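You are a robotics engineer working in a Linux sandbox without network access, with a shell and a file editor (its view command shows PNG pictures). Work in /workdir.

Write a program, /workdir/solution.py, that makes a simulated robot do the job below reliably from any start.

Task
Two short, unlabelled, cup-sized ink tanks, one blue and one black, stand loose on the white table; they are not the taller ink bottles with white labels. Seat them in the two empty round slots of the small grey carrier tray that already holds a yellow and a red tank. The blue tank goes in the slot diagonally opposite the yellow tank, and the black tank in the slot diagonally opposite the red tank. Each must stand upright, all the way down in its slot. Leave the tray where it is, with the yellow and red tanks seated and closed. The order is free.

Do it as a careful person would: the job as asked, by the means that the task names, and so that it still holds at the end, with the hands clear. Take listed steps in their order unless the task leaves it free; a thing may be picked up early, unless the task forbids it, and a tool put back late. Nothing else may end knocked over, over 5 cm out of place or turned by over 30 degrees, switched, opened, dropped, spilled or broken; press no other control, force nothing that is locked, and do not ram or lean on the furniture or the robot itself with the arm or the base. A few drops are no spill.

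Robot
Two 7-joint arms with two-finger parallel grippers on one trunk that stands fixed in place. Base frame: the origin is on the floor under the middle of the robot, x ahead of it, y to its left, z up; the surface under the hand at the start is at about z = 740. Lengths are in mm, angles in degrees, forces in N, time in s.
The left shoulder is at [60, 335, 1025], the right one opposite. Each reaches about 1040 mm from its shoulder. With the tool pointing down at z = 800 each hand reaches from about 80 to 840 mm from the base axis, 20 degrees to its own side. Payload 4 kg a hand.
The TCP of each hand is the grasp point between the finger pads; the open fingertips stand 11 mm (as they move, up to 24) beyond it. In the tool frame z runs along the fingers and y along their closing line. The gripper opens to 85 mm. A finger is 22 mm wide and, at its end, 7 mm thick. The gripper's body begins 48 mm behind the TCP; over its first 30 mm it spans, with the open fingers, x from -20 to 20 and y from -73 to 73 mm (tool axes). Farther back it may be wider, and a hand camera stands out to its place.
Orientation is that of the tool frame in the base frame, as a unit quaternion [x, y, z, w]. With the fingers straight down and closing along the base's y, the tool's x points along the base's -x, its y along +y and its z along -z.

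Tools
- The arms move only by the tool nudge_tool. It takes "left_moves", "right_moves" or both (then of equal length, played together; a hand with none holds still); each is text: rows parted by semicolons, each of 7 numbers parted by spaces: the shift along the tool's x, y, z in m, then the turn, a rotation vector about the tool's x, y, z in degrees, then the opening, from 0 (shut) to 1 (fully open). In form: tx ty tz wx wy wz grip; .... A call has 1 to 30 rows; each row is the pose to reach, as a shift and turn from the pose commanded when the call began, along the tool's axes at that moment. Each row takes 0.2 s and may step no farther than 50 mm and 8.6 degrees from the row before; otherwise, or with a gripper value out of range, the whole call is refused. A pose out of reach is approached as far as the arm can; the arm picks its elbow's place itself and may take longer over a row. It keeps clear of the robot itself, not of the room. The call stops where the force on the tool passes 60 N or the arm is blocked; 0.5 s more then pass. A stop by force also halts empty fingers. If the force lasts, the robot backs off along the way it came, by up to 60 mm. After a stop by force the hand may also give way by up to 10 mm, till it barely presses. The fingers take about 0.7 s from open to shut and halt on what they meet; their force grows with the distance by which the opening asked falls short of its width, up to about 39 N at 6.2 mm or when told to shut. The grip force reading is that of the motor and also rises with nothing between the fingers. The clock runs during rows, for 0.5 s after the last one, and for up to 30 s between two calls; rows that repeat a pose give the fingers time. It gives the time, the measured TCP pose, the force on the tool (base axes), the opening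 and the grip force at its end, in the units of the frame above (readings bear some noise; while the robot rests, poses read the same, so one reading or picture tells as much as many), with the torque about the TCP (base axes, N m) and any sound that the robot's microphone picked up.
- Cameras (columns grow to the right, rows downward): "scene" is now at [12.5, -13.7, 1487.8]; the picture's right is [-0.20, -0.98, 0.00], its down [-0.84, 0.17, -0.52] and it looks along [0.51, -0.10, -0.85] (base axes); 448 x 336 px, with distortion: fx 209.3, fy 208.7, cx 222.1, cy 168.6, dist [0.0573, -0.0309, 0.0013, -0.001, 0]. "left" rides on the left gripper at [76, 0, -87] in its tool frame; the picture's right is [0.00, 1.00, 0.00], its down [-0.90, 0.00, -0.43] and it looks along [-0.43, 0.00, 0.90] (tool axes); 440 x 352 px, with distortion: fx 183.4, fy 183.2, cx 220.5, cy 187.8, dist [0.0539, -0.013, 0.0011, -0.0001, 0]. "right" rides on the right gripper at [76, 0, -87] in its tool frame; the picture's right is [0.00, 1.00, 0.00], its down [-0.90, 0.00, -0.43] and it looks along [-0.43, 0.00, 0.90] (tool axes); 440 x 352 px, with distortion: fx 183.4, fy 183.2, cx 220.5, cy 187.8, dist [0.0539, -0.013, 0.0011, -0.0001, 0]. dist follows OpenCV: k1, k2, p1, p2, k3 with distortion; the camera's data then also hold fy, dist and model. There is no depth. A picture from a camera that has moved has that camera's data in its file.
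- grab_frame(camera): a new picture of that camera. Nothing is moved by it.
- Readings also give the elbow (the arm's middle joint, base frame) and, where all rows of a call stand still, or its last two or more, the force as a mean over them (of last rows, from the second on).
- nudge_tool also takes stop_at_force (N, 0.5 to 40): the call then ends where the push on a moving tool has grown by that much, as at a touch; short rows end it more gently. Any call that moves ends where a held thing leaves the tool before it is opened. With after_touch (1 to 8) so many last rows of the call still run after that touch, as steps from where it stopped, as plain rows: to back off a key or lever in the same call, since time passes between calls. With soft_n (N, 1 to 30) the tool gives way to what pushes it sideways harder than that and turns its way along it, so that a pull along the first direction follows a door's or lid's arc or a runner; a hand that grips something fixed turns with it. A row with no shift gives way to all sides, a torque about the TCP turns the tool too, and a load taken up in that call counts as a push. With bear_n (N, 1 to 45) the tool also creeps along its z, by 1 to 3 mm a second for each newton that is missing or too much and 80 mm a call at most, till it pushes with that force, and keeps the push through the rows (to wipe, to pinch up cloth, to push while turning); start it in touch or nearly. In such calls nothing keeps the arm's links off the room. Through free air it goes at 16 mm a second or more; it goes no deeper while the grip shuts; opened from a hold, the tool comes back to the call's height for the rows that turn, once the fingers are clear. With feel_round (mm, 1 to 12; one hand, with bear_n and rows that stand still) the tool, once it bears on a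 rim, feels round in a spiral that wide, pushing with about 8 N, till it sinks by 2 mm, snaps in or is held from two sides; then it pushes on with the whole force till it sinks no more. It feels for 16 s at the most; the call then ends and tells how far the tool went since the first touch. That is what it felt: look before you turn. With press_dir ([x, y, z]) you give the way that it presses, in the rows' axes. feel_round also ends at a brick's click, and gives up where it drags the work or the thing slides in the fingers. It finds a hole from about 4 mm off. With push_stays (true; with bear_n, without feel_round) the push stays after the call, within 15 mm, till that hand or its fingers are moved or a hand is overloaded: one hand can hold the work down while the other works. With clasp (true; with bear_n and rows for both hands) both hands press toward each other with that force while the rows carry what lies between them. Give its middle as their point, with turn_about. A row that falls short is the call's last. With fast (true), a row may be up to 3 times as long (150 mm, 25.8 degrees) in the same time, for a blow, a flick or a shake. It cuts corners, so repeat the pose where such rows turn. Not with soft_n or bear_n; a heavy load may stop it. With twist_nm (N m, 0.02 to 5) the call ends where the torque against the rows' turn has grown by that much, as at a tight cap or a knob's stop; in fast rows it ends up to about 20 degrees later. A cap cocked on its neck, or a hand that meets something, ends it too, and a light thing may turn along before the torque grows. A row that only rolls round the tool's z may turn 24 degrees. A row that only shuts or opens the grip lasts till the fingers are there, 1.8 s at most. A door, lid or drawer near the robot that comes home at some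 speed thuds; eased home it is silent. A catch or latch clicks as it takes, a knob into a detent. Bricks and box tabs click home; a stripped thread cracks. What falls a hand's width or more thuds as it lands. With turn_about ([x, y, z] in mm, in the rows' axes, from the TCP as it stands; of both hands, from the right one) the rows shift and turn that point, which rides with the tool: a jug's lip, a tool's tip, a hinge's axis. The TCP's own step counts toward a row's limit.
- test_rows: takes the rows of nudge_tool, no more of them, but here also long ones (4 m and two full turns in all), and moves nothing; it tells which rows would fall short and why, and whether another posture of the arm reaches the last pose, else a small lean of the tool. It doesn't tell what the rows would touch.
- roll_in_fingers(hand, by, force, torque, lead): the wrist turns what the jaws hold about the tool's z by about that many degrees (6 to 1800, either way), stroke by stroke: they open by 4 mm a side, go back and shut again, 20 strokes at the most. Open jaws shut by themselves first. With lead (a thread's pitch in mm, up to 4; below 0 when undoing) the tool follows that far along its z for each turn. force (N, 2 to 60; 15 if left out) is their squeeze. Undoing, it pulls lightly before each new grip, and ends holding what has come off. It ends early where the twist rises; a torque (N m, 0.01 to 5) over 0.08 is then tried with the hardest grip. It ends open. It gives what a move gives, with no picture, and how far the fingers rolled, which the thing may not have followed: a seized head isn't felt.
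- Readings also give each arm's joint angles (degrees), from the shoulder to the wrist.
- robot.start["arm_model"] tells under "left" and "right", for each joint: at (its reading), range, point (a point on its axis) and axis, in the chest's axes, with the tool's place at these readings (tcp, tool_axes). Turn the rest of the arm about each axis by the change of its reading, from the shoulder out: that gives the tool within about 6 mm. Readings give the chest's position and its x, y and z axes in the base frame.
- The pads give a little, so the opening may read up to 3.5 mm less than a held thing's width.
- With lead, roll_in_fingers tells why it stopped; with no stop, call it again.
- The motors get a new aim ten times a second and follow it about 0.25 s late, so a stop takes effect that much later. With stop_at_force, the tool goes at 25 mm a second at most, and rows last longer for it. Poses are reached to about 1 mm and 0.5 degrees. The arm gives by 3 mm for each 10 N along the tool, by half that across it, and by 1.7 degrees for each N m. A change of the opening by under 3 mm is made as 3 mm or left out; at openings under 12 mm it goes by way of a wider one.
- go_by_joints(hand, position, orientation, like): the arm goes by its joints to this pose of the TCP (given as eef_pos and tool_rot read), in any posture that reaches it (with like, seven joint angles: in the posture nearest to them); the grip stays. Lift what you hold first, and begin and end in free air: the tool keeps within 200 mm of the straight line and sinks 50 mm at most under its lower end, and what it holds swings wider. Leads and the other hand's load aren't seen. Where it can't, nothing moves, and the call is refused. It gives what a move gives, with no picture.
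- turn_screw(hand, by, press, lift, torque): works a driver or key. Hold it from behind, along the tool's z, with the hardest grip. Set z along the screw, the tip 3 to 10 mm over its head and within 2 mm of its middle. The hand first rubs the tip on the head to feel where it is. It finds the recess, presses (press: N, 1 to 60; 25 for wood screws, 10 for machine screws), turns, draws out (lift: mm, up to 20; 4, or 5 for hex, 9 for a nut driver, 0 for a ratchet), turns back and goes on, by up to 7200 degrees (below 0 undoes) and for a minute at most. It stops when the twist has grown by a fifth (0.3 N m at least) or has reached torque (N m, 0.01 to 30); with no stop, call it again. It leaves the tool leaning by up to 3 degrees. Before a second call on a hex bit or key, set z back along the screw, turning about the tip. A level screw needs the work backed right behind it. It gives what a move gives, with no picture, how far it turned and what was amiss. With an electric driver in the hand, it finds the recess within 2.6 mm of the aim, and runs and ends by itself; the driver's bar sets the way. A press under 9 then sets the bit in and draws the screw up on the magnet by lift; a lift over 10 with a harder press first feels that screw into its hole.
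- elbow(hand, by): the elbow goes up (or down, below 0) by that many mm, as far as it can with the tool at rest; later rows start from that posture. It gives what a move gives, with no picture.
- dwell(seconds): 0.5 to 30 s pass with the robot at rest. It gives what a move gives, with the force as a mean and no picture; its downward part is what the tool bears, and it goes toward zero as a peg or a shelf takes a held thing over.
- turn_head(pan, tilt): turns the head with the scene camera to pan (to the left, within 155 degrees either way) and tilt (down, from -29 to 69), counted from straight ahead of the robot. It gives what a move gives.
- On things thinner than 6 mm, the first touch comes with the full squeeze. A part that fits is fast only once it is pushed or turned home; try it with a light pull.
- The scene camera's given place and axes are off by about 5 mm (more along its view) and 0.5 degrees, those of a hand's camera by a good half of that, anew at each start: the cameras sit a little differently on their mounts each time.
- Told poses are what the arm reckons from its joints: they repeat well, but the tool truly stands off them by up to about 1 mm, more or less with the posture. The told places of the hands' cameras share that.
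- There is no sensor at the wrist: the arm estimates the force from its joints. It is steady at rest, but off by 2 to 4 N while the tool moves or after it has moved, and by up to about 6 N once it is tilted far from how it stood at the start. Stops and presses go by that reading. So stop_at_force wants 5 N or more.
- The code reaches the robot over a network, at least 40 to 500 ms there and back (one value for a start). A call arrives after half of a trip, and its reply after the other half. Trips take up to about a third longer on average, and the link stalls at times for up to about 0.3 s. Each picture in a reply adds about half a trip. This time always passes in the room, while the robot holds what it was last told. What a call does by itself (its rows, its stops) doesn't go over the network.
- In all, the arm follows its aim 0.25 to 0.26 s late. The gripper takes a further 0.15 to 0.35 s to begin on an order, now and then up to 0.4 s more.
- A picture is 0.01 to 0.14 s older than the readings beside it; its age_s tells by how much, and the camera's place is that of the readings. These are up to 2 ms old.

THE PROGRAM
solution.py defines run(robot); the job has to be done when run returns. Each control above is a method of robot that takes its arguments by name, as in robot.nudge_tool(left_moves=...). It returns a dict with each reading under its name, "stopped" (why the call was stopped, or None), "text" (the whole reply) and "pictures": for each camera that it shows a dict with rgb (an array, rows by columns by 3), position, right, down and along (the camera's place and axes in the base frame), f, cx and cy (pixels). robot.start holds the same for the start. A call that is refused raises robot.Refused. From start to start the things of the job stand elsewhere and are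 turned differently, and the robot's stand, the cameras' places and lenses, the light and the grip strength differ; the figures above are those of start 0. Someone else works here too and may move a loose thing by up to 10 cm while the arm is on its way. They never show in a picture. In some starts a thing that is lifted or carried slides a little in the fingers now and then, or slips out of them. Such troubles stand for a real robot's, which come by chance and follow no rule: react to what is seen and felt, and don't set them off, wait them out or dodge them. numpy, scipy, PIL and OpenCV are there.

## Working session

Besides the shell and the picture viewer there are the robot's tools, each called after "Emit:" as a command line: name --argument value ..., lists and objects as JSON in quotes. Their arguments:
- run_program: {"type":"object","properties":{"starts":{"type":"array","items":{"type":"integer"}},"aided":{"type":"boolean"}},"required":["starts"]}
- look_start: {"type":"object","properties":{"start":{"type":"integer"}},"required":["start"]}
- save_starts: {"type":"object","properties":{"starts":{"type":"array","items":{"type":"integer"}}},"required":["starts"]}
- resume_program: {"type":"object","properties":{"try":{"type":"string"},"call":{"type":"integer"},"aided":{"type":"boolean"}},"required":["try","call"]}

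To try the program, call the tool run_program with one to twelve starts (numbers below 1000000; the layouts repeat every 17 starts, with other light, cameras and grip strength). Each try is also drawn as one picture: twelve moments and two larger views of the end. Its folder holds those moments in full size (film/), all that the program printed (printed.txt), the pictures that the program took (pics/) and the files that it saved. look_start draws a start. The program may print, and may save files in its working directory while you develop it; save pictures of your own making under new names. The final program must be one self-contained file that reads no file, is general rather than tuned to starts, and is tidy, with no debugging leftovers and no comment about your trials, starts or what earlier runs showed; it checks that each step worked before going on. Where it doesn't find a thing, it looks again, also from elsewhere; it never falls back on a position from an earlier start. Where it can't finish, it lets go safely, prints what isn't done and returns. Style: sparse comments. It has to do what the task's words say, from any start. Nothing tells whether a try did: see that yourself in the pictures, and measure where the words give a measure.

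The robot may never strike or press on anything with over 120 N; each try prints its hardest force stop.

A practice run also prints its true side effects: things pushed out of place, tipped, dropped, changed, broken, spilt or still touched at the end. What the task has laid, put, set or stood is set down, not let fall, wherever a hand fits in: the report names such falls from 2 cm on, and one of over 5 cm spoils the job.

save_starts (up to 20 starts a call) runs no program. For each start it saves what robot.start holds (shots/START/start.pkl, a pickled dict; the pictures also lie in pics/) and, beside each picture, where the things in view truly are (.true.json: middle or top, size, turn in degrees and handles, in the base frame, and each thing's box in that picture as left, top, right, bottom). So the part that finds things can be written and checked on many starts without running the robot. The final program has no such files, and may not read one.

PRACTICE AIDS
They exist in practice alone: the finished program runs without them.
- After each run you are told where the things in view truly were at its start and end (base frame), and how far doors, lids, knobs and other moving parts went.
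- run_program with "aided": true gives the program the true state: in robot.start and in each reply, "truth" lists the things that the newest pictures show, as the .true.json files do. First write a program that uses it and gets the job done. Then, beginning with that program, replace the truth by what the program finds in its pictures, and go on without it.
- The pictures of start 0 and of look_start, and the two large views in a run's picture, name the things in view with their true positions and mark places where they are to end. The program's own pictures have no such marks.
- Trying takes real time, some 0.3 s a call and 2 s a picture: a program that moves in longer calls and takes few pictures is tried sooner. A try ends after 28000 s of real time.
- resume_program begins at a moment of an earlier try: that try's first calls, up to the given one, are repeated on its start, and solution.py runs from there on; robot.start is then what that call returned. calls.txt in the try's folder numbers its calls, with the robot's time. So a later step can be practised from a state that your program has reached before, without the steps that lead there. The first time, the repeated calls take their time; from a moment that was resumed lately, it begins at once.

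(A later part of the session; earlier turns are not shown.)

```bash
cd /workdir; wc -l parts/*; cat build.sh; cat parts/a_geom.py
```

```text
  162 parts/a_geom.py
  303 parts/b_vision.py
  251 parts/c_plan.py
  418 parts/d_job.py
   73 parts/z_dev.py
 1207 total
#!/bin/sh
# ./build.sh dev -> with logging wrapper; ./build.sh -> final
cd /workdir
cat parts/a_geom.py parts/b_vision.py parts/c_plan.py parts/d_job.py > solution.py
[ "$1" = dev ] && cat parts/z_dev.py >> solution.py
[ -n "$2" ] && cat "$2" >> solution.py
python3 -m py_compile solution.py && wc -l solution.py
"""Seat the loose blue and black ink tanks in the carrier tray. Units: mm, degrees, N."""
from contextlib import suppress
from dataclasses import dataclass, replace
from itertools import product

import cv2
import numpy as np
from scipy import ndimage
from scipy.spatial.transform import Rotation

TABLE = 740.0
FARTHEST, WRIST = 900.0, 310.0
UP = np.array([0.0, 0.0, 1.0])
SIDE = {"left": 1.0, "right": -1.0}
COLOURS = ("blue", "black")

# Tanks and slots are rounded squares in section. Heights count from the foot.
TANK_RADIUS, TANK_SHOULDER, TANK_HEIGHT, LYING_AXIS = 22.0, 68.0, 83.0, 20.5
INK_HALF, INK_HEIGHT, INK_POWER = 18.8, 56.5, 2.45
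SLOT_PITCH, SLOT_HALF, SLOT_POWER = 45.0, 22.0, 2.78
SLOT_FLOOR, SLOT_RIM = 3.0, 5.7

# A stance is (x, y, z, az, tilt): the fingers lean from the vertical toward az by tilt, close
# level, and have the camera on the side of az. az is not wrapped, so it tells the wrist's twist.
RISE = np.array([0.0, 0.0, 1.0, 0.0, 0.0])
TILT, GRIP_HEIGHT, SHALLOW, DEEP = 45.0, 52.0, 16.5, 10.0
WIDE, AJAR, EASED = 85.0, 64.0, 54.0
TRAVEL, STANDOFF = TABLE + 135, 85.0
TIP_AHEAD, TIP_BELOW = 9.8, 25.3  # the lowest edge of the shut fingers, from the TCP at TILT


class Trouble(Exception):
    """A step did not work; the job goes on from a new look."""


def heading(az):
    a = np.radians(az)
    return np.stack([np.cos(a), np.sin(a), 0 * a], -1)


def bearing(v):
    return np.degrees(np.arctan2(v[..., 1], v[..., 0]))


def wrap(angle, period=360.0):
    return (angle + period / 2) % period - period / 2


def spin(axis, angle):
    return Rotation.from_rotvec(np.asarray(axis) * angle, degrees=True).as_matrix()


def apart(a, b):
    return np.linalg.norm(a[..., :2] - b[..., :2], axis=-1)


def ramp(x, zero, one):
    return np.clip((x - zero) / (one - zero), 0, 1)


def stance_at(p, az, back=0.0, rise=0.0, tilt=TILT):
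    return np.array([*(p - back * heading(az) + rise * UP), az, tilt], float)


def shifted(stance, ahead, left=0.0):
    return stance + np.array([*(ahead * heading(stance[3]) + left * heading(stance[3] + 90)), 0, 0])


def tool_axes(stances):
    az, tilt = stances[..., 3], np.radians(stances[..., 4:])
    z, y = heading(az) * np.sin(tilt) - UP * np.cos(tilt), heading(az - 90)
    return np.stack([np.cross(y, z), y, z], -1)


def between(stances, step, turn=7.0):
    path = [stances[0]]
    for a, b in zip(stances, stances[1:]):
        count = int(max(np.linalg.norm((b - a)[:3]) / step, np.linalg.norm((b - a)[3:]) / turn)) + 1
        path += list(np.linspace(a, b, count + 1)[1:])


@dataclass
class Pose:
    p: np.ndarray
    axes: np.ndarray

    @classmethod
    def of(cls, stance):
        return cls(stance[:3], tool_axes(stance))

    def to_base(self, points):
        return self.p + points @ self.axes.T

    def to_local(self, points):
        return (points - self.p) @ self.axes

    def turn_to(self, other):
        return Rotation.from_matrix(self.axes.T @ other.axes).as_rotvec(degrees=True)


CAMERA = Pose(np.array([76.35, 0.0, -86.7]), spin((0, 1, 0), -25.47) @ spin(UP, 90))


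@dataclass
class Tank:
    """p is the middle of the foot if it stands; if it lies, p is the middle of the ink and yaw
    points from there to the cap. half is half the width that its ink seems to have."""
    p: np.ndarray
    yaw: float = 0.0
    lying: bool = False
    half: float = INK_HALF

    def spine(self):
        if self.lying:
            return self.p - 28 * heading(self.yaw), heading(self.yaw)
        return self.p, UP

    def cylinders(self):
        return [(*self.spine(), TANK_RADIUS, TANK_SHOULDER), (*self.spine(), 10.0, TANK_HEIGHT)]

    def balls(self):
        foot, axis = self.spine()
        across = heading(self.yaw + 90)
        balls = [(*(foot + axis * h), r) for h, r in ((22, 22), (36, 22), (50, 22), (74, 10))]
        balls += [(*(foot + axis * 7 + spin(axis, a) @ across * 15), 7) for a in range(0, 360, 45)]
        return np.array(balls)


@dataclass
class Tray:
    """yaw points from the yellow tank to the red one; side tells to which side of it they stand."""
    p: np.ndarray
    yaw: float
    side: float

    def slot(self, colour):
        along, across = {"yellow": (-1, 1), "red": (1, 1), "blue": (1, -1), "black": (-1, -1)}[colour]
        return self.p + SLOT_PITCH / 2 * (along * heading(self.yaw)
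                                          + across * self.side * heading(self.yaw + 90))

    def entry(self, colour):
        """The az at which the fingers stay clear of the neighbours, with blue going in first."""
        return wrap(self.yaw + self.side * {"blue": 50, "black": 45}[colour])

    def cylinders(self):
        return ([(self.slot(c), UP, TANK_RADIUS, 98.0) for c in ("yellow", "red")]
                + [(self.slot(c), UP, 24.0, SLOT_RIM) for c in COLOURS])


def hand_balls(width):
    """The hand as balls (x, y, z, radius) in the tool frame; the first is its camera."""
    tip, half = 11 + 57 * (np.cos(np.arcsin(0.652 - (WIDE - width) / 114)) - 0.758), width / 2
    balls = [(76, 0, -100, 32), (0, 0, -110, 40), (0, 0, -155, 46), (0, 0, -210, 48), (0, 0, -270, 52)]
    for s in (-1, 1):
        balls += [(x, s * (half + 3.5), tip - z, 4) for x in (-7, 0, 7) for z in (4, 13)]
        balls += [(x, s * (half + 6), tip - 26, 8) for x in (-4, 4)]
        balls += [(x, s * (half + 16), tip - 50, 14) for x in (-3, 3)]
        balls += [(0, s * (34 + half / 2.2), -66, 20), (0, s * 18, -70, 24)]
    return np.array(balls, float)
```

```bash
cd /workdir; cat parts/b_vision.py
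```

```text
# ---------------------------------------------------------------- seeing

def sample(image, uv):
    flat = uv.reshape(-1, 2).astype(np.float32)
    rows = np.pad(flat, ((0, -len(flat) % 1024), (0, 0))).reshape(-1, 1024, 2)
    return cv2.remap(image, rows, None, cv2.INTER_LINEAR).ravel()[:len(flat)].reshape(uv.shape[:-1])


class View:
    """A hand camera's picture, with maps of what its pixels look like.

    mount is the camera's shift and turn against its told pose."""

    def __init__(self, picture, told, width, mount):
        self.pic, self.told, self.mount = picture, told, mount
        axes = told.axes @ CAMERA.axes.T
        self.tool = Pose(told.p - axes @ CAMERA.p, axes)
        self.clear = self.unhidden(hand_balls(width)[1:])
        rgb = picture["rgb"].astype(np.float32) + 1
        light = rgb.min(2)
        lit = (self.clear > 0) & (light >= np.percentile(light[self.clear > 0], 60))
        rgb /= np.median(rgb[lit], 0)
        r, g, b = rgb.transpose(2, 0, 1)
        low, high = rgb.min(2), rgb.max(2)
        level = cv2.morphologyEx(cv2.blur(low, (5, 5)), cv2.MORPH_CLOSE, np.ones((51, 51), np.uint8))
        level = np.maximum(cv2.blur(level, (15, 15)), 0.3)
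        tint, value = (high - low) / (high + 0.09), high / level
        bluish = ramp((b - r) / (b + r + 0.12), 0.12, 0.28)

        def filled(mask, size):
            return cv2.morphologyEx(mask.astype(np.float32), cv2.MORPH_CLOSE, np.ones((size, size), np.uint8))

        blue = filled(bluish * ramp(b, 0.2, 0.3), 3)
        colourless = ramp(tint, 0.4, 0.25) * (1 - bluish)
        maps = {
            "blue": blue,
            "blue top": blue,
            "black": filled(colourless * ramp(value, 0.58, 0.32), 3),
            "black top": filled(colourless * ramp(value, 0.36, 0.2), 5),
            "yellow": ramp((g - b) / (g + b + 0.12), 0.2, 0.4) * ramp(g / r, 0.62, 0.75),
            "red": ramp((r - g) / (r + g + 0.12), 0.25, 0.4),
            "grey": ramp(value, 0.8, 0.6) * ramp(value, 0.12, 0.22) * ramp(tint, 0.3, 0.18),
            "table": ndimage.minimum_filter((low > 0.62 * level) & (cv2.blur(tint, (3, 3)) < 0.22) & (low > 0.25), 3),
            "shade": np.sqrt(np.minimum(2 * r, 1)),
            "light": rgb.mean(2) ** 2,
        }
        self.maps = {key: image.astype(np.float32) for key, image in maps.items()}

    def unhidden(self, balls):
        mask = np.ones(self.pic["rgb"].shape[:2], np.float32)
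        mask[:2] = mask[-2:] = mask[:, :2] = mask[:, -2:] = 0
        shell = np.array([d for d in product((-1, 0, 1), repeat=3) if any(d)], float)
        shell /= np.linalg.norm(shell, axis=1, keepdims=True)
        for ball in balls:
            uv = self.project(self.tool.to_base(ball[:3] + shell * (1.1 * ball[3] + 3)))
            uv = uv[uv[:, 0] > -1e3]
            if len(uv) > 2:
                cv2.fillConvexPoly(mask, cv2.convexHull(uv.round().astype(np.int32)), 0)
        return mask

    def camera(self, mount=None):
        mount = self.mount if mount is None else mount
        return Pose(self.told.to_base(mount[:3]), self.told.axes @ spin(mount[3:], 1))

    def project(self, points, mount=None):
        local = self.camera(mount).to_local(points)
        depth = np.maximum(local[..., 2], 1e-3)
        x, y = local[..., 0] / depth, local[..., 1] / depth
        k1, k2, p1, p2, k3 = self.pic["dist"]
        r2 = np.minimum(x * x + y * y, 4.0)
        gain = 1 + r2 * (k1 + r2 * (k2 + r2 * k3))
        u = self.pic["f"] * (x * gain + 2 * p1 * x * y + p2 * (r2 + 2 * x * x)) + self.pic["cx"]
        v = self.pic["fy"] * (y * gain + 2 * p2 * x * y + p1 * (r2 + 2 * y * y)) + self.pic["cy"]
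        return np.where((r2 < 4.0)[..., None], np.stack([u, v], -1), -1e4)

    def read(self, key, points):
        """A map's values at points in space, and whether they are in sight."""
        uv = self.project(points)
        seen = sample(self.clear, uv)
        return seen * sample(self.maps[key], uv), seen


class Patch:
    """A grid over part of the table on which views are laid over each other."""

    def __init__(self, views, low, high, step):
        self.views, self.step = views, step
        self.xy = np.stack(np.meshgrid(*(np.arange(a, b, step) for a, b in zip(low[:2], high[:2])),
                                       indexing="ij"), -1)
        span = np.arange(-round(72 / step), round(72 / step) + 1) * step
        self.offsets = np.stack(np.meshgrid(span, span, indexing="ij"), -1)

    def layers(self, key, height):
        points = np.dstack([self.xy, np.full(self.xy.shape[:2], TABLE + height)])
        return map(np.array, zip(*(view.read(key, points) for view in self.views)))

    def plane(self, key, height):
        shown, seen = self.layers(key, height)
        return shown.sum(0) / np.maximum(seen.sum(0), min(2, len(self.views)))

    def table(self):
        shown, _ = self.layers("table", 0)
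        return shown.max(0)

    def match(self, plane, kernel):
        return cv2.filter2D(plane, -1, kernel.astype(np.float32), borderType=cv2.BORDER_CONSTANT)

    def ring(self, inner, outer):
        r = np.linalg.norm(self.offsets, axis=-1)
        inside = (r >= inner) & (r <= outer)
        return inside / inside.sum()

    def box(self, yaw, start, end, half, hollow=0):
        along, across = self.offsets @ heading(yaw)[:2], self.offsets @ heading(yaw + 90)[:2]
        depth = np.minimum(np.minimum(along - start, end - along), half - abs(across))
        inside = (depth >= 0) & (depth <= (hollow or half))
        return inside / inside.sum()

    def best(self, score, height=0.0):
        cell = np.unravel_index(score.argmax(), score.shape)
        return float(score[cell]), np.append(self.xy[cell], TABLE + height)

    def find_tray(self):
        grey = self.plane("grey", 4)
        planes = {"yellow": self.plane("yellow", 32), "red": self.plane("red", 42)}
        planes.update({c: np.maximum(grey, self.plane(c, 50)) for c in COLOURS})
        discs = {c: np.maximum(self.match(plane, self.ring(0, 17)), 0) for c, plane in planes.items()}
        found = []
        for yaw, side in product(range(-180, 180, 6), (1, -1)):
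            tray = Tray(np.zeros(3), yaw, side)
            at = {c: np.roll(disc, -np.round(tray.slot(c)[:2] / self.step).astype(int), (0, 1))
                  for c, disc in discs.items()}
            score, p = self.best(np.sqrt(at["yellow"] * at["red"]) * (0.3 + 0.35 * (at["blue"] + at["black"])))
            found.append((score, replace(tray, p=p)))
        return max(found, key=lambda f: f[0])

    def find_tank(self, colour, tray, ruled_out=()):
        """Best match on the table, standing or lying; bottles fail by their label and their height."""
        flat, ink, cap = (self.plane(colour, h) for h in (LYING_AXIS, 47, 79))
        from_tray = apart(self.xy, tray.p)
        likely = np.maximum(ramp(self.match(self.table(), self.ring(28, 48)), 0.3, 0.55), from_tray < 60)
        likely *= 0.5 + 0.5 * ramp(np.linalg.norm(self.xy, axis=-1), FARTHEST + 40, FARTHEST)
        for p in ruled_out:
            likely *= apart(self.xy, p) > 30
        capped = self.match(cap, self.ring(0, 7))
        standing = (0.45 * self.match(self.plane(colour + " top", 50), self.ring(0, 17))
                    + 0.25 * self.match(flat, self.ring(0, 14)) + 0.3 * capped
                    - self.match(ink ** 2, self.ring(25, 35))
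                    - 0.3 * self.match(self.plane(colour, 125) ** 2, self.ring(0, 8)))
        score, p = self.best(likely * standing)
        found = [(score, Tank(p))]
        off_tray = np.min([apart(self.xy, tray.slot(c)) for c in COLOURS + ("yellow", "red")], 0) > 28
        for yaw in range(-180, 180, 5):
            body = self.match(flat, self.box(yaw, -25, 25, 18))
            body *= 0.5 + 0.5 * ramp(self.match(flat, self.box(yaw, 49, 56, 8)), 0.05, 0.45)
            around = self.match(flat ** 2, 0.5 * self.box(yaw, 31, 44, 18) + self.box(yaw, -40, 68, 32, 9))
            score, p = self.best(likely * off_tray * (body - around - 0.2 * capped), LYING_AXIS)
            found.append((score, Tank(p, yaw, True)))
        return max(found, key=lambda f: f[0])


def rounded_square(half, power, yaw, count=64):
    """Points of the outline and their outward normals."""
    d = heading(np.arange(count) * 360 / count)
    points = half * d / (abs(d) ** power).sum(1, keepdims=True) ** (1 / power)
    normals = np.sign(d) * abs(d) ** (power - 1)
    turn = spin(UP, yaw).T
    return points @ turn, normals / np.linalg.norm(normals, axis=1, keepdims=True) @ turn


def find_edges(image, uv, ahead, counted, reach):
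    """Near each pixel, the edge that is dark inside and light outside, and how far it is trusted."""
    steps = np.arange(-reach, reach + 0.01, 0.25)
    normal = (ahead - uv)[:, ::-1] * (-1, 1)
    normal /= np.linalg.norm(normal, axis=1, keepdims=True) + 1e-9
    line = uv[:, None] + steps[:, None] * normal[:, None]
    light, dark = (sample(image, line + s * normal[:, None]) for s in (0.8, -0.8))
    rise, contrast = light - dark, (light - dark) / (light + 0.2)
    peak = (contrast * (1 - 0.3 * (steps / reach) ** 2)).argmax(1)
    near = rise * (abs(steps - steps[peak, None]) <= 1.8)
    weight = np.maximum(near - 0.6 * near.max(1, keepdims=True), 0)
    shift = (weight * steps).sum(1) / (weight.sum(1) + 1e-9)
    trust = counted * ramp(contrast.max(1), 0.06, 0.2) * (abs(steps[peak]) < reach)
    return uv + shift[:, None] * normal, normal, trust


def fit_edges(outlines, start, spread, reaches=(6, 4, 3, 2.5, 2.5)):
    """Fit parameters, each within about its spread of its start, so that outlines lie on edges.

    outlines(x) lists (image, pixels, pixels a little farther anticlockwise, which count). Returns
    the parameters and, for each outline, the share of its counted points that found their edge."""
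    start, spread, z = np.array(start, float), np.array(spread, float), np.zeros(len(start))
    for reach in reaches:
        drawn = outlines(start + z * spread)
        edges, normals, trust = map(np.concatenate, zip(*(find_edges(*o, reach) for o in drawn)))

        def misses(z):
            return ((np.vstack([o[1] for o in outlines(start + z * spread)]) - edges) * normals).sum(1)

        miss = misses(z)
        slope = np.column_stack([misses(z + 0.01 * e) - miss for e in np.eye(len(z))]) / 0.01
        step = 0 * z
        for scale in reach / np.array([2, 4, 6, 6, 6]):
            weight = 4 * trust / (1 + ((miss + slope @ step) / scale) ** 2)
            step = -np.linalg.solve(slope.T * weight @ slope + np.eye(len(z)), slope.T * weight @ miss + z)
        z = z + step
    hits = np.split((abs(misses(z)) < 0.8) & (trust > 0.3), np.cumsum([len(o[1]) for o in drawn])[:-1])
    return start + z * spread, [hit.sum() / max(o[3].sum(), 12) for hit, o in zip(hits, drawn)]


def level_outline(view, key, points, normals, counted, mount=None):
    uv, ahead = (view.project(p, mount) for p in (points, points + np.cross(UP, normals)))
    return view.maps[key], uv, ahead, counted & (sample(view.clear, uv) > 0.9)


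def finger_outline(view, mount):
    """The corner, the end and the lower edge of the wide open pads."""
    points, ahead = [], []
    for s in (-1, 1):
        points += [(9.5, s * y, 11) for y in np.linspace(44, 48, 5)]
        points += [(x, s * 42.6, 11) for x in np.linspace(-5, 5, 6)]
        points += [(-11, s * 42.6, z) for z in np.linspace(-16, 3, 10)]
        ahead += [(0, -1, 0)] * 5 + [(-s, 0, 0)] * 6 + [(0, 0, -s)] * 10
    points = np.array(points)
    uv, ahead = (view.project(view.tool.to_base(p), mount) for p in (points, points + ahead))
    return view.maps["light"], uv, ahead, np.ones(len(points), bool)


def tray_outline(view, tray, feet, mount=None):
    """The outer wall of the two slots where it shows against the table; tanks at feet may hide it."""
    eye, parts = view.camera(mount).p, []
    for colour in COLOURS:
        p, n = rounded_square(SLOT_HALF, SLOT_POWER, tray.yaw)
        p = p + tray.slot(colour)
        p[:, 2] += SLOT_RIM * ramp(((p - eye) * n).sum(1), -1, 1)
        local = (p - tray.p) @ spin(UP, tray.yaw)
        free = (tray.side * local[:, 1] < -12) & ((abs(local[:, 0]) > 5) | (abs(local[:, 1]) > 38))
        for foot, height in product([tray.slot("yellow"), tray.slot("red"), *feet], range(6, 80, 10)):
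            crossing = eye + (p - eye) * ((foot[2] + height - eye[2]) / (p[:, 2:] - eye[2]))
            free &= apart(crossing, foot) > (25 if height < TANK_SHOULDER else 15)
        parts.append((p, n, free))
    return level_outline(view, "light", *map(np.concatenate, zip(*parts)), mount)


def calibrate(views, tray, feet):
    """The tray's place and the camera's mount, from the slots and the fingers in several views."""
    def outlines(x):
        return ([tray_outline(view, replace(tray, p=x[:3], yaw=x[3]), feet, x[4:]) for view in views]
                + [finger_outline(view, x[4:]) for view in views])

    x, shares = fit_edges(outlines, [*tray.p[:2], TABLE, tray.yaw, *np.zeros(6)],
                          (8, 8, 0.7, 10, 1.5, 1.5, 2, 0.3, 0.3, 0.3), (9, 7, 5, 4, 3, 2.5, 2.5))
    return replace(tray, p=x[:3], yaw=x[3]), x[4:], np.mean(shares[:len(views)])


def fit_tray(view, tray, feet):
    def moved(x):
        return replace(tray, p=np.append(x[:2], tray.p[2]), yaw=x[2])

    x, shares = fit_edges(lambda x: [tray_outline(view, moved(x), feet)], [*tray.p[:2], tray.yaw], (3, 3, 1.5))
    return moved(x), shares[0]


def fit_tank(view, colour, tank, half_spread=0.5):
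    """Place and yaw of a standing tank from the outline of its ink seen from above, and how well
    outline and colour fit."""
    eye = view.camera().p

    def past_cap(points, foot):
        return apart(eye + (points - eye) * ((tank.p[2] + 80 - eye[2]) / (points[0, 2] - eye[2])), foot) > 11

    def outlines(x):
        points, normals = rounded_square(x[3], INK_POWER, x[2])
        points = points + (x[0], x[1], tank.p[2] + INK_HEIGHT)
        return [level_outline(view, "shade", points, normals, past_cap(points, x))]

    fits = [fit_edges(outlines, (*tank.p[:2], tank.yaw + turn, tank.half), (4, 4, 30, half_spread))
            for turn in (0, 30, 60)]
    x, shares = max(fits, key=lambda f: f[1][0])
    foot = np.append(x[:2], tank.p[2])
    ring = foot + UP * INK_HEIGHT + 14 * heading(np.arange(0, 360, 10))
    inked, seen = (values @ past_cap(ring, foot) for values in view.read(colour + " top", ring))
    return Tank(foot, wrap(x[2], 90), half=x[3]), shares[0] * ramp(inked / max(seen, 8), 0.1, 0.3)


def locate(view, colour, tank):
    """The standing tank near where it is thought to be, or None."""
    fits = [fit_tank(view, colour, tank)]
    if fits[0][1] < 0.6:
        fits += [fit_tank(view, colour, replace(tank, p=tank.p + (dx, dy, 0)))
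                 for dx, dy in product(range(-12, 13, 6), repeat=2)]
    seen, fit = max(fits, key=lambda f: f[1])
    return seen if fit > 0.3 else None


def still_there(view, colour, tank):
    if not tank.lying:
        seen = locate(view, colour, tank)
        return seen is not None and apart(seen.p, tank.p) < 6
    ink = [tank.p + along * heading(tank.yaw) + across * heading(tank.yaw + 90)
           for along, across in product(range(-18, 19, 6), range(-12, 13, 4))]
    inked, seen = view.read(colour, np.array(ink))
    return inked.sum() > 0.4 * max(seen.sum(), 12)
```

```bash
cd /workdir; cat parts/c_plan.py
```

```text
# ---------------------------------------------------------------- planning

def shoulder(hand):
    return np.array([60.0, 335.0 * SIDE[hand], 1025.0])


def natural_az(hand, p):
    return bearing(p - shoulder(hand))


def reach(hand, stances):
    """About how many mm the arm has to spare; the wrist twists farther inward than outward."""
    wrist = stances[..., :3] - WRIST * tool_axes(stances)[..., 2]
    span = np.linalg.norm(wrist - shoulder(hand), axis=-1)
    twist = -SIDE[hand] * (stances[..., 3] - natural_az(hand, wrist))
    return np.min([715 - span, span - 242, 3 * (twist + 140), 3 * (190 - twist)], 0)


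def placed(stances, balls):
    return stances[:, None, :3] + np.einsum("nij,mj->nmi", tool_axes(stances), balls[:, :3])


def gap(stances, balls, cylinders):
    """For each stance, the least distance of balls that ride on the tool to the cylinders."""
    centres, least = placed(stances, balls), np.full((len(stances), len(balls)), 100.0)
    for foot, axis, radius, height in cylinders:
        along = (centres - foot) @ axis
        radial = np.linalg.norm(centres - foot - along[..., None] * axis, axis=-1) - radius
        axial = abs(along - height / 2) - height / 2
        outside = np.hypot(np.maximum(radial, 0), np.maximum(axial, 0))
        least = np.minimum(least, outside + np.minimum(np.maximum(radial, axial), 0) - balls[:, 3])
    return least.min(1)


def headroom(stances, balls):
    return (placed(stances, balls)[..., 2] - balls[:, 3] - TABLE).min(1)


def in_hand(tank, grip):
    balls = tank.balls()
    return np.column_stack([Pose.of(grip).to_local(balls[:, :3]), balls[:, 3]])


class Desk:
    """The table's extent and whatever else is on it: space that no view sees the table through.

    Tall and white things escape that, so the hand also stays this side of the tray's far end."""

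    LOW, HIGH, STEP = np.array([330.0, -560.0]), np.array([1020.0, 620.0]), 6.0

    def __init__(self, views, tray, tanks):
        patch = Patch(views, self.LOW, self.HIGH, self.STEP)
        self.xy, self.far_end = patch.xy, tray.p[0] + SLOT_PITCH
        seen = ndimage.binary_opening(patch.table() > 0.5, iterations=2)
        labels, _ = ndimage.label(seen)
        cells = np.argwhere(labels == np.bincount(labels[seen], minlength=1).argmax())
        top = np.zeros(seen.shape, np.uint8)
        cv2.fillConvexPoly(top, cv2.convexHull(cells[:, ::-1].astype(np.int32)), 1)
        self.inland = self.STEP * (ndimage.distance_transform_edt(top) - ndimage.distance_transform_edt(1 - top))
        solid = []
        for height in np.arange(2, 18) * self.STEP:
            shown, visible = patch.layers("table", height)
            solid.append((shown.max(0) < 0.7) & (visible.sum(0) > 1.5) & (self.inland > 8))
        solid = np.dstack(solid)
        known = apart(self.xy, tray.p) < 75
        for tank in tanks:
            foot, axis = tank.spine()
            for along in (15, 42, 68):
                known |= apart(self.xy, foot + axis * along) < 38
        solid[known] = False
        solid = np.dstack([solid[..., :1], solid[..., :1], np.logical_or.accumulate(solid[..., ::-1], 2)[..., ::-1]])
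        self.free = self.STEP * ndimage.distance_transform_edt(~solid)

    def cells(self, points):
        return np.moveaxis((points[..., :2] - self.LOW) / self.STEP, -1, 0)

    def from_edge(self, points):
        return ndimage.map_coordinates(self.inland, self.cells(points), order=1, mode="nearest")

    def from_clutter(self, points):
        level = (points[..., 2] - TABLE) / self.STEP
        free = ndimage.map_coordinates(self.free, [*self.cells(points), level], order=1, mode="nearest")
        return np.hypot(free, self.STEP * np.maximum(level - self.free.shape[2], 0))

    def too_far(self, stances, balls):
        return np.maximum((placed(stances, balls)[..., 0] + balls[:, 3]).max(1) - self.far_end, 0)

    def crowding(self, stances, balls):
        room = (self.from_clutter(placed(stances, balls)) - balls[:, 3]).min(1)
        return np.maximum(10 - room, 0) + 5 * self.too_far(stances, balls)

    def drawn_in(self, stance):
        return stance - np.array([self.too_far(stance[None], hand_balls(WIDE))[0], 0, 0, 0, 0])


@dataclass
class Plan:
    """grip and end are the stances in which the tank is taken and stands again; path joins them."""
    hand: str
    grip: np.ndarray
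    path: list
    end: np.ndarray
    to_tray: bool


class Planner:
    """Ways to take one tank a step nearer to its slot, the best first."""

    def __init__(self, desk, tray, tanks, colour, main):
        self.desk, self.tray, self.colour, self.main = desk, tray, colour, main
        self.tank = tanks[colour]
        self.others = [tank for c, tank in tanks.items() if c != colour]
        self.things = tray.cylinders() + [c for tank in self.others for c in tank.cylinders()]

    def grips(self, hand, backs, tilts):
        tank, natural = self.tank, natural_az(hand, self.tank.p)
        if tank.lying:
            foot, axis = tank.spine()
            grips = np.array([stance_at(foot + axis * 38, tank.yaw + turn, rise=9.5, tilt=tilt)
                              for turn, tilt in product((-360, -180, 0, 180, 360), tilts)])
            cost = 0.2 * abs(grips[:, 3] - natural) + abs(grips[:, 4] - tilts[0])
        else:
            first = natural + wrap(tank.yaw + 45 - natural, 7.5)
            grips = np.array([stance_at(tank.p, first + turn, back, GRIP_HEIGHT)
                              for turn, back in product(np.arange(-90, 91, 7.5), backs)])
            cost = (0.4 * abs(grips[:, 3] - natural) + 0.5 * abs(wrap(grips[:, 3] - tank.yaw - 45, 90))
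                    + apart(grips, tank.p))
        balls = np.vstack([hand_balls(AJAR), hand_balls(41)])
        clear = np.min([gap(grips + RISE * rise, balls, self.things) for rise in (0, 15, 30, 50)], 0)
        spare = np.minimum(reach(hand, grips), reach(hand, grips + RISE * 80))
        cost += 6 * np.maximum(12 - clear, 0) + np.maximum(40 - spare, 0) + 2 * self.desk.crowding(grips, balls)
        usable = (clear > -2) & (spare > 0) & (headroom(grips, balls) > 0)
        return [(c, hand, grip) for c, grip in zip(cost[usable], grips[usable])]

    def spots(self):
        """Bare places in easy reach of the main hand and out of its way at the tray, the nearest first."""
        xy = self.desk.xy[::3, ::3].reshape(-1, 2)
        spots = np.column_stack([xy, np.full(len(xy), TABLE)])
        good = (self.desk.from_edge(spots) > 60) & (self.desk.from_clutter(spots + 15 * UP) > 45)
        good &= spots[:, 0] < self.tray.p[0] - 90
        good &= reach(self.main, np.array([stance_at(p, natural_az(self.main, p), rise=80) for p in spots])) > 70
        for colour, back in product(COLOURS, (0, 60, 120)):
            good &= apart(spots, self.tray.slot(colour) - back * heading(self.tray.entry(colour))) > 125
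        for tank in self.others:
            good &= apart(spots, tank.p) > 115
        spots, chosen = spots[good], []
        for p in spots[np.argsort(apart(spots, self.tank.p))]:
            if all(apart(p, q) > 45 for q in chosen):
                chosen.append(p)
        return chosen

    def route(self, hand, grip, end):
        """The best way in the air from grip to end: low, short, over the table and clear of things."""
        tank = in_hand(self.tank, grip)
        balls = np.vstack([hand_balls(41), tank])
        ends = np.array([grip, end])
        needed = min(8, gap(ends + RISE * 15, balls, self.things).min() - 1.5)
        across = bearing(end - grip) + 90
        vias = [grip + part * (end - grip) + np.array([*(aside * heading(across)), 0, 0])
                for part, aside in product((0.25, 0.5, 0.75), (-160, -100, -50, 50, 100, 160))]
        vias += [shifted(grip, *(70 * heading(a)[:2])) for a in range(0, 360, 45)]
        best = (np.inf, None)
        for lift, via in product((30, 55, 110), [(grip + end) / 2] + vias):
            keys = np.array([grip, via, end]) + RISE * lift
            path = between(keys, 10)
            cost = apart(path[1:], path[:-1]).sum() + 6 * lift
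            if cost >= best[0] or reach(hand, path).min() < 0 or headroom(path, balls).min() < 8:
                continue
            clear = gap(path, balls, self.things)
            cost += (2 * self.desk.crowding(path, balls).sum() + np.maximum(25 - clear, 0).sum()
                     + np.maximum(50 - self.desk.from_edge(path), 0).sum()
                     + 2 * np.maximum(85 - apart(placed(path, tank)[:, 1], self.tray.p), 0).sum())
            if clear.min() >= needed and cost < best[0]:
                best = (cost, list(keys))
        return best[1]

    def transfers(self, grips, ends_for, to_tray=False):
        for _, hand, grip in sorted(grips, key=lambda g: g[0])[:8]:
            ends = np.array(ends_for(hand, grip)).reshape(-1, 5)
            balls = np.vstack([hand_balls(AJAR), in_hand(self.tank, grip)])
            spare = np.minimum(reach(hand, ends), reach(hand, ends + RISE * 100))
            usable = (spare > 5) & (gap(ends, balls, self.things) > 6)
            for end in ends[usable & (headroom(ends, hand_balls(AJAR)) > 0)][:3]:
                path = self.route(hand, grip, end)
                if path:
                    yield Plan(hand, grip, path, end, to_tray)
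                    break

    def strokes(self):
        """For a lying tank that no grip fits: ways to push it into the open with shut fingers, the best first."""
        tank, fingers, found = self.tank, hand_balls(0), []
        middle = np.append(tank.p[:2], TABLE)
        for hand, way, turn in product(SIDE, range(0, 360, 15), range(-90, 91, 45)):
            natural = natural_az(hand, middle)
            through = stance_at(middle, natural + wrap(way + turn - natural), TIP_AHEAD, TIP_BELOW + 12)
            line = through + np.outer(np.arange(-110, 70, 5), [*heading(way), 0, 0])
            stroke = line[max(np.argmax(gap(line, fingers, tank.cylinders()) < 10) - 1, 0):][:16]
            path = np.vstack([between([stroke[0] + RISE * 100, stroke[0]], 10), stroke])
            pushed = in_hand(tank, stroke[3])
            room = gap(stroke[3:], pushed, self.things)
            if (reach(hand, path).min() > 10 and gap(path, fingers, self.things).min() > 5
                    and room.min() >= min(room[0], 10) and self.desk.from_edge(placed(stroke, pushed)).min() > 30):
                cost = 5 * self.desk.crowding(stroke, np.vstack([fingers, pushed])).max() - room[-1]
                found.append((cost, hand, stroke[0], stroke[-1]))
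        return [f[1:] for f in sorted(found, key=lambda f: f[0])[:5]]

    def plans(self, to_tray):
        spots, hands = self.spots(), list(SIDE)
        foot, axis = self.tank.spine()

        def before_slot(hand, grip):
            return [shifted(seat_stance(self.tray, self.colour), -STANDOFF)]

        def standing(hand, grip):
            tilt = grip[4] + 90 * self.tank.lying
            offset = tool_axes(np.array([0, 0, 0, 0, tilt])) @ Pose.of(grip).to_local(foot)
            return [stance_at(p, natural_az(hand, p) + turn, offset[0], -offset[2], tilt)
                    for p, turn in product(spots, (0, 30, -30))]

        def lying_handier(hand, grip):
            flip = wrap(self.tank.yaw - grip[3])
            ends = [(np.array([*p[:2], grip[2], grip[3] + turn, grip[4]]), turn)
                    for p, turn in product(spots, range(-180, 181, 30))]
            return [end for end, turn in ends if any(
                reach(h, np.array([*end[:3], end[3] + flip + full, -25])) > 40
                for h, full in product(hands, (-360, 0, 360)))]

        if not self.tank.lying:
            if to_tray:
                yield from self.transfers(self.grips(self.main, [SHALLOW], ()), before_slot, True)
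            spots = [p for p in spots if apart(p, foot) > 40]
            yield from self.transfers([(cost + 60 * (h != self.main), h, grip) for hand in hands for cost, h, grip
                                       in self.grips(hand, [DEEP, SHALLOW], ())], standing)
        else:
            yield from self.transfers([g for hand in hands for g in self.grips(hand, (), (-25, -32, -18))
                                       if abs(wrap(g[2][3] - self.tank.yaw)) < 90], standing)
            yield from self.transfers([g for hand in hands for g in self.grips(hand, (), (20, 40, 0, -20, -40))],
                                      lying_handier)


def seat_stance(tray, colour):
    return stance_at(np.append(tray.slot(colour)[:2], TABLE), tray.entry(colour), SHALLOW, GRIP_HEIGHT)


def in_the_way(tank, tray, colour):
    """Whether a loose tank is where the hand works while it seats the tank of this colour."""
    seat = seat_stance(tray, colour)
    balls = np.vstack([hand_balls(AJAR), in_hand(Tank(np.append(tray.slot(colour)[:2], TABLE)), seat)])
    return gap(between([shifted(seat, -STANDOFF - 25), seat], 10), balls, tank.cylinders()).min() < 12
```

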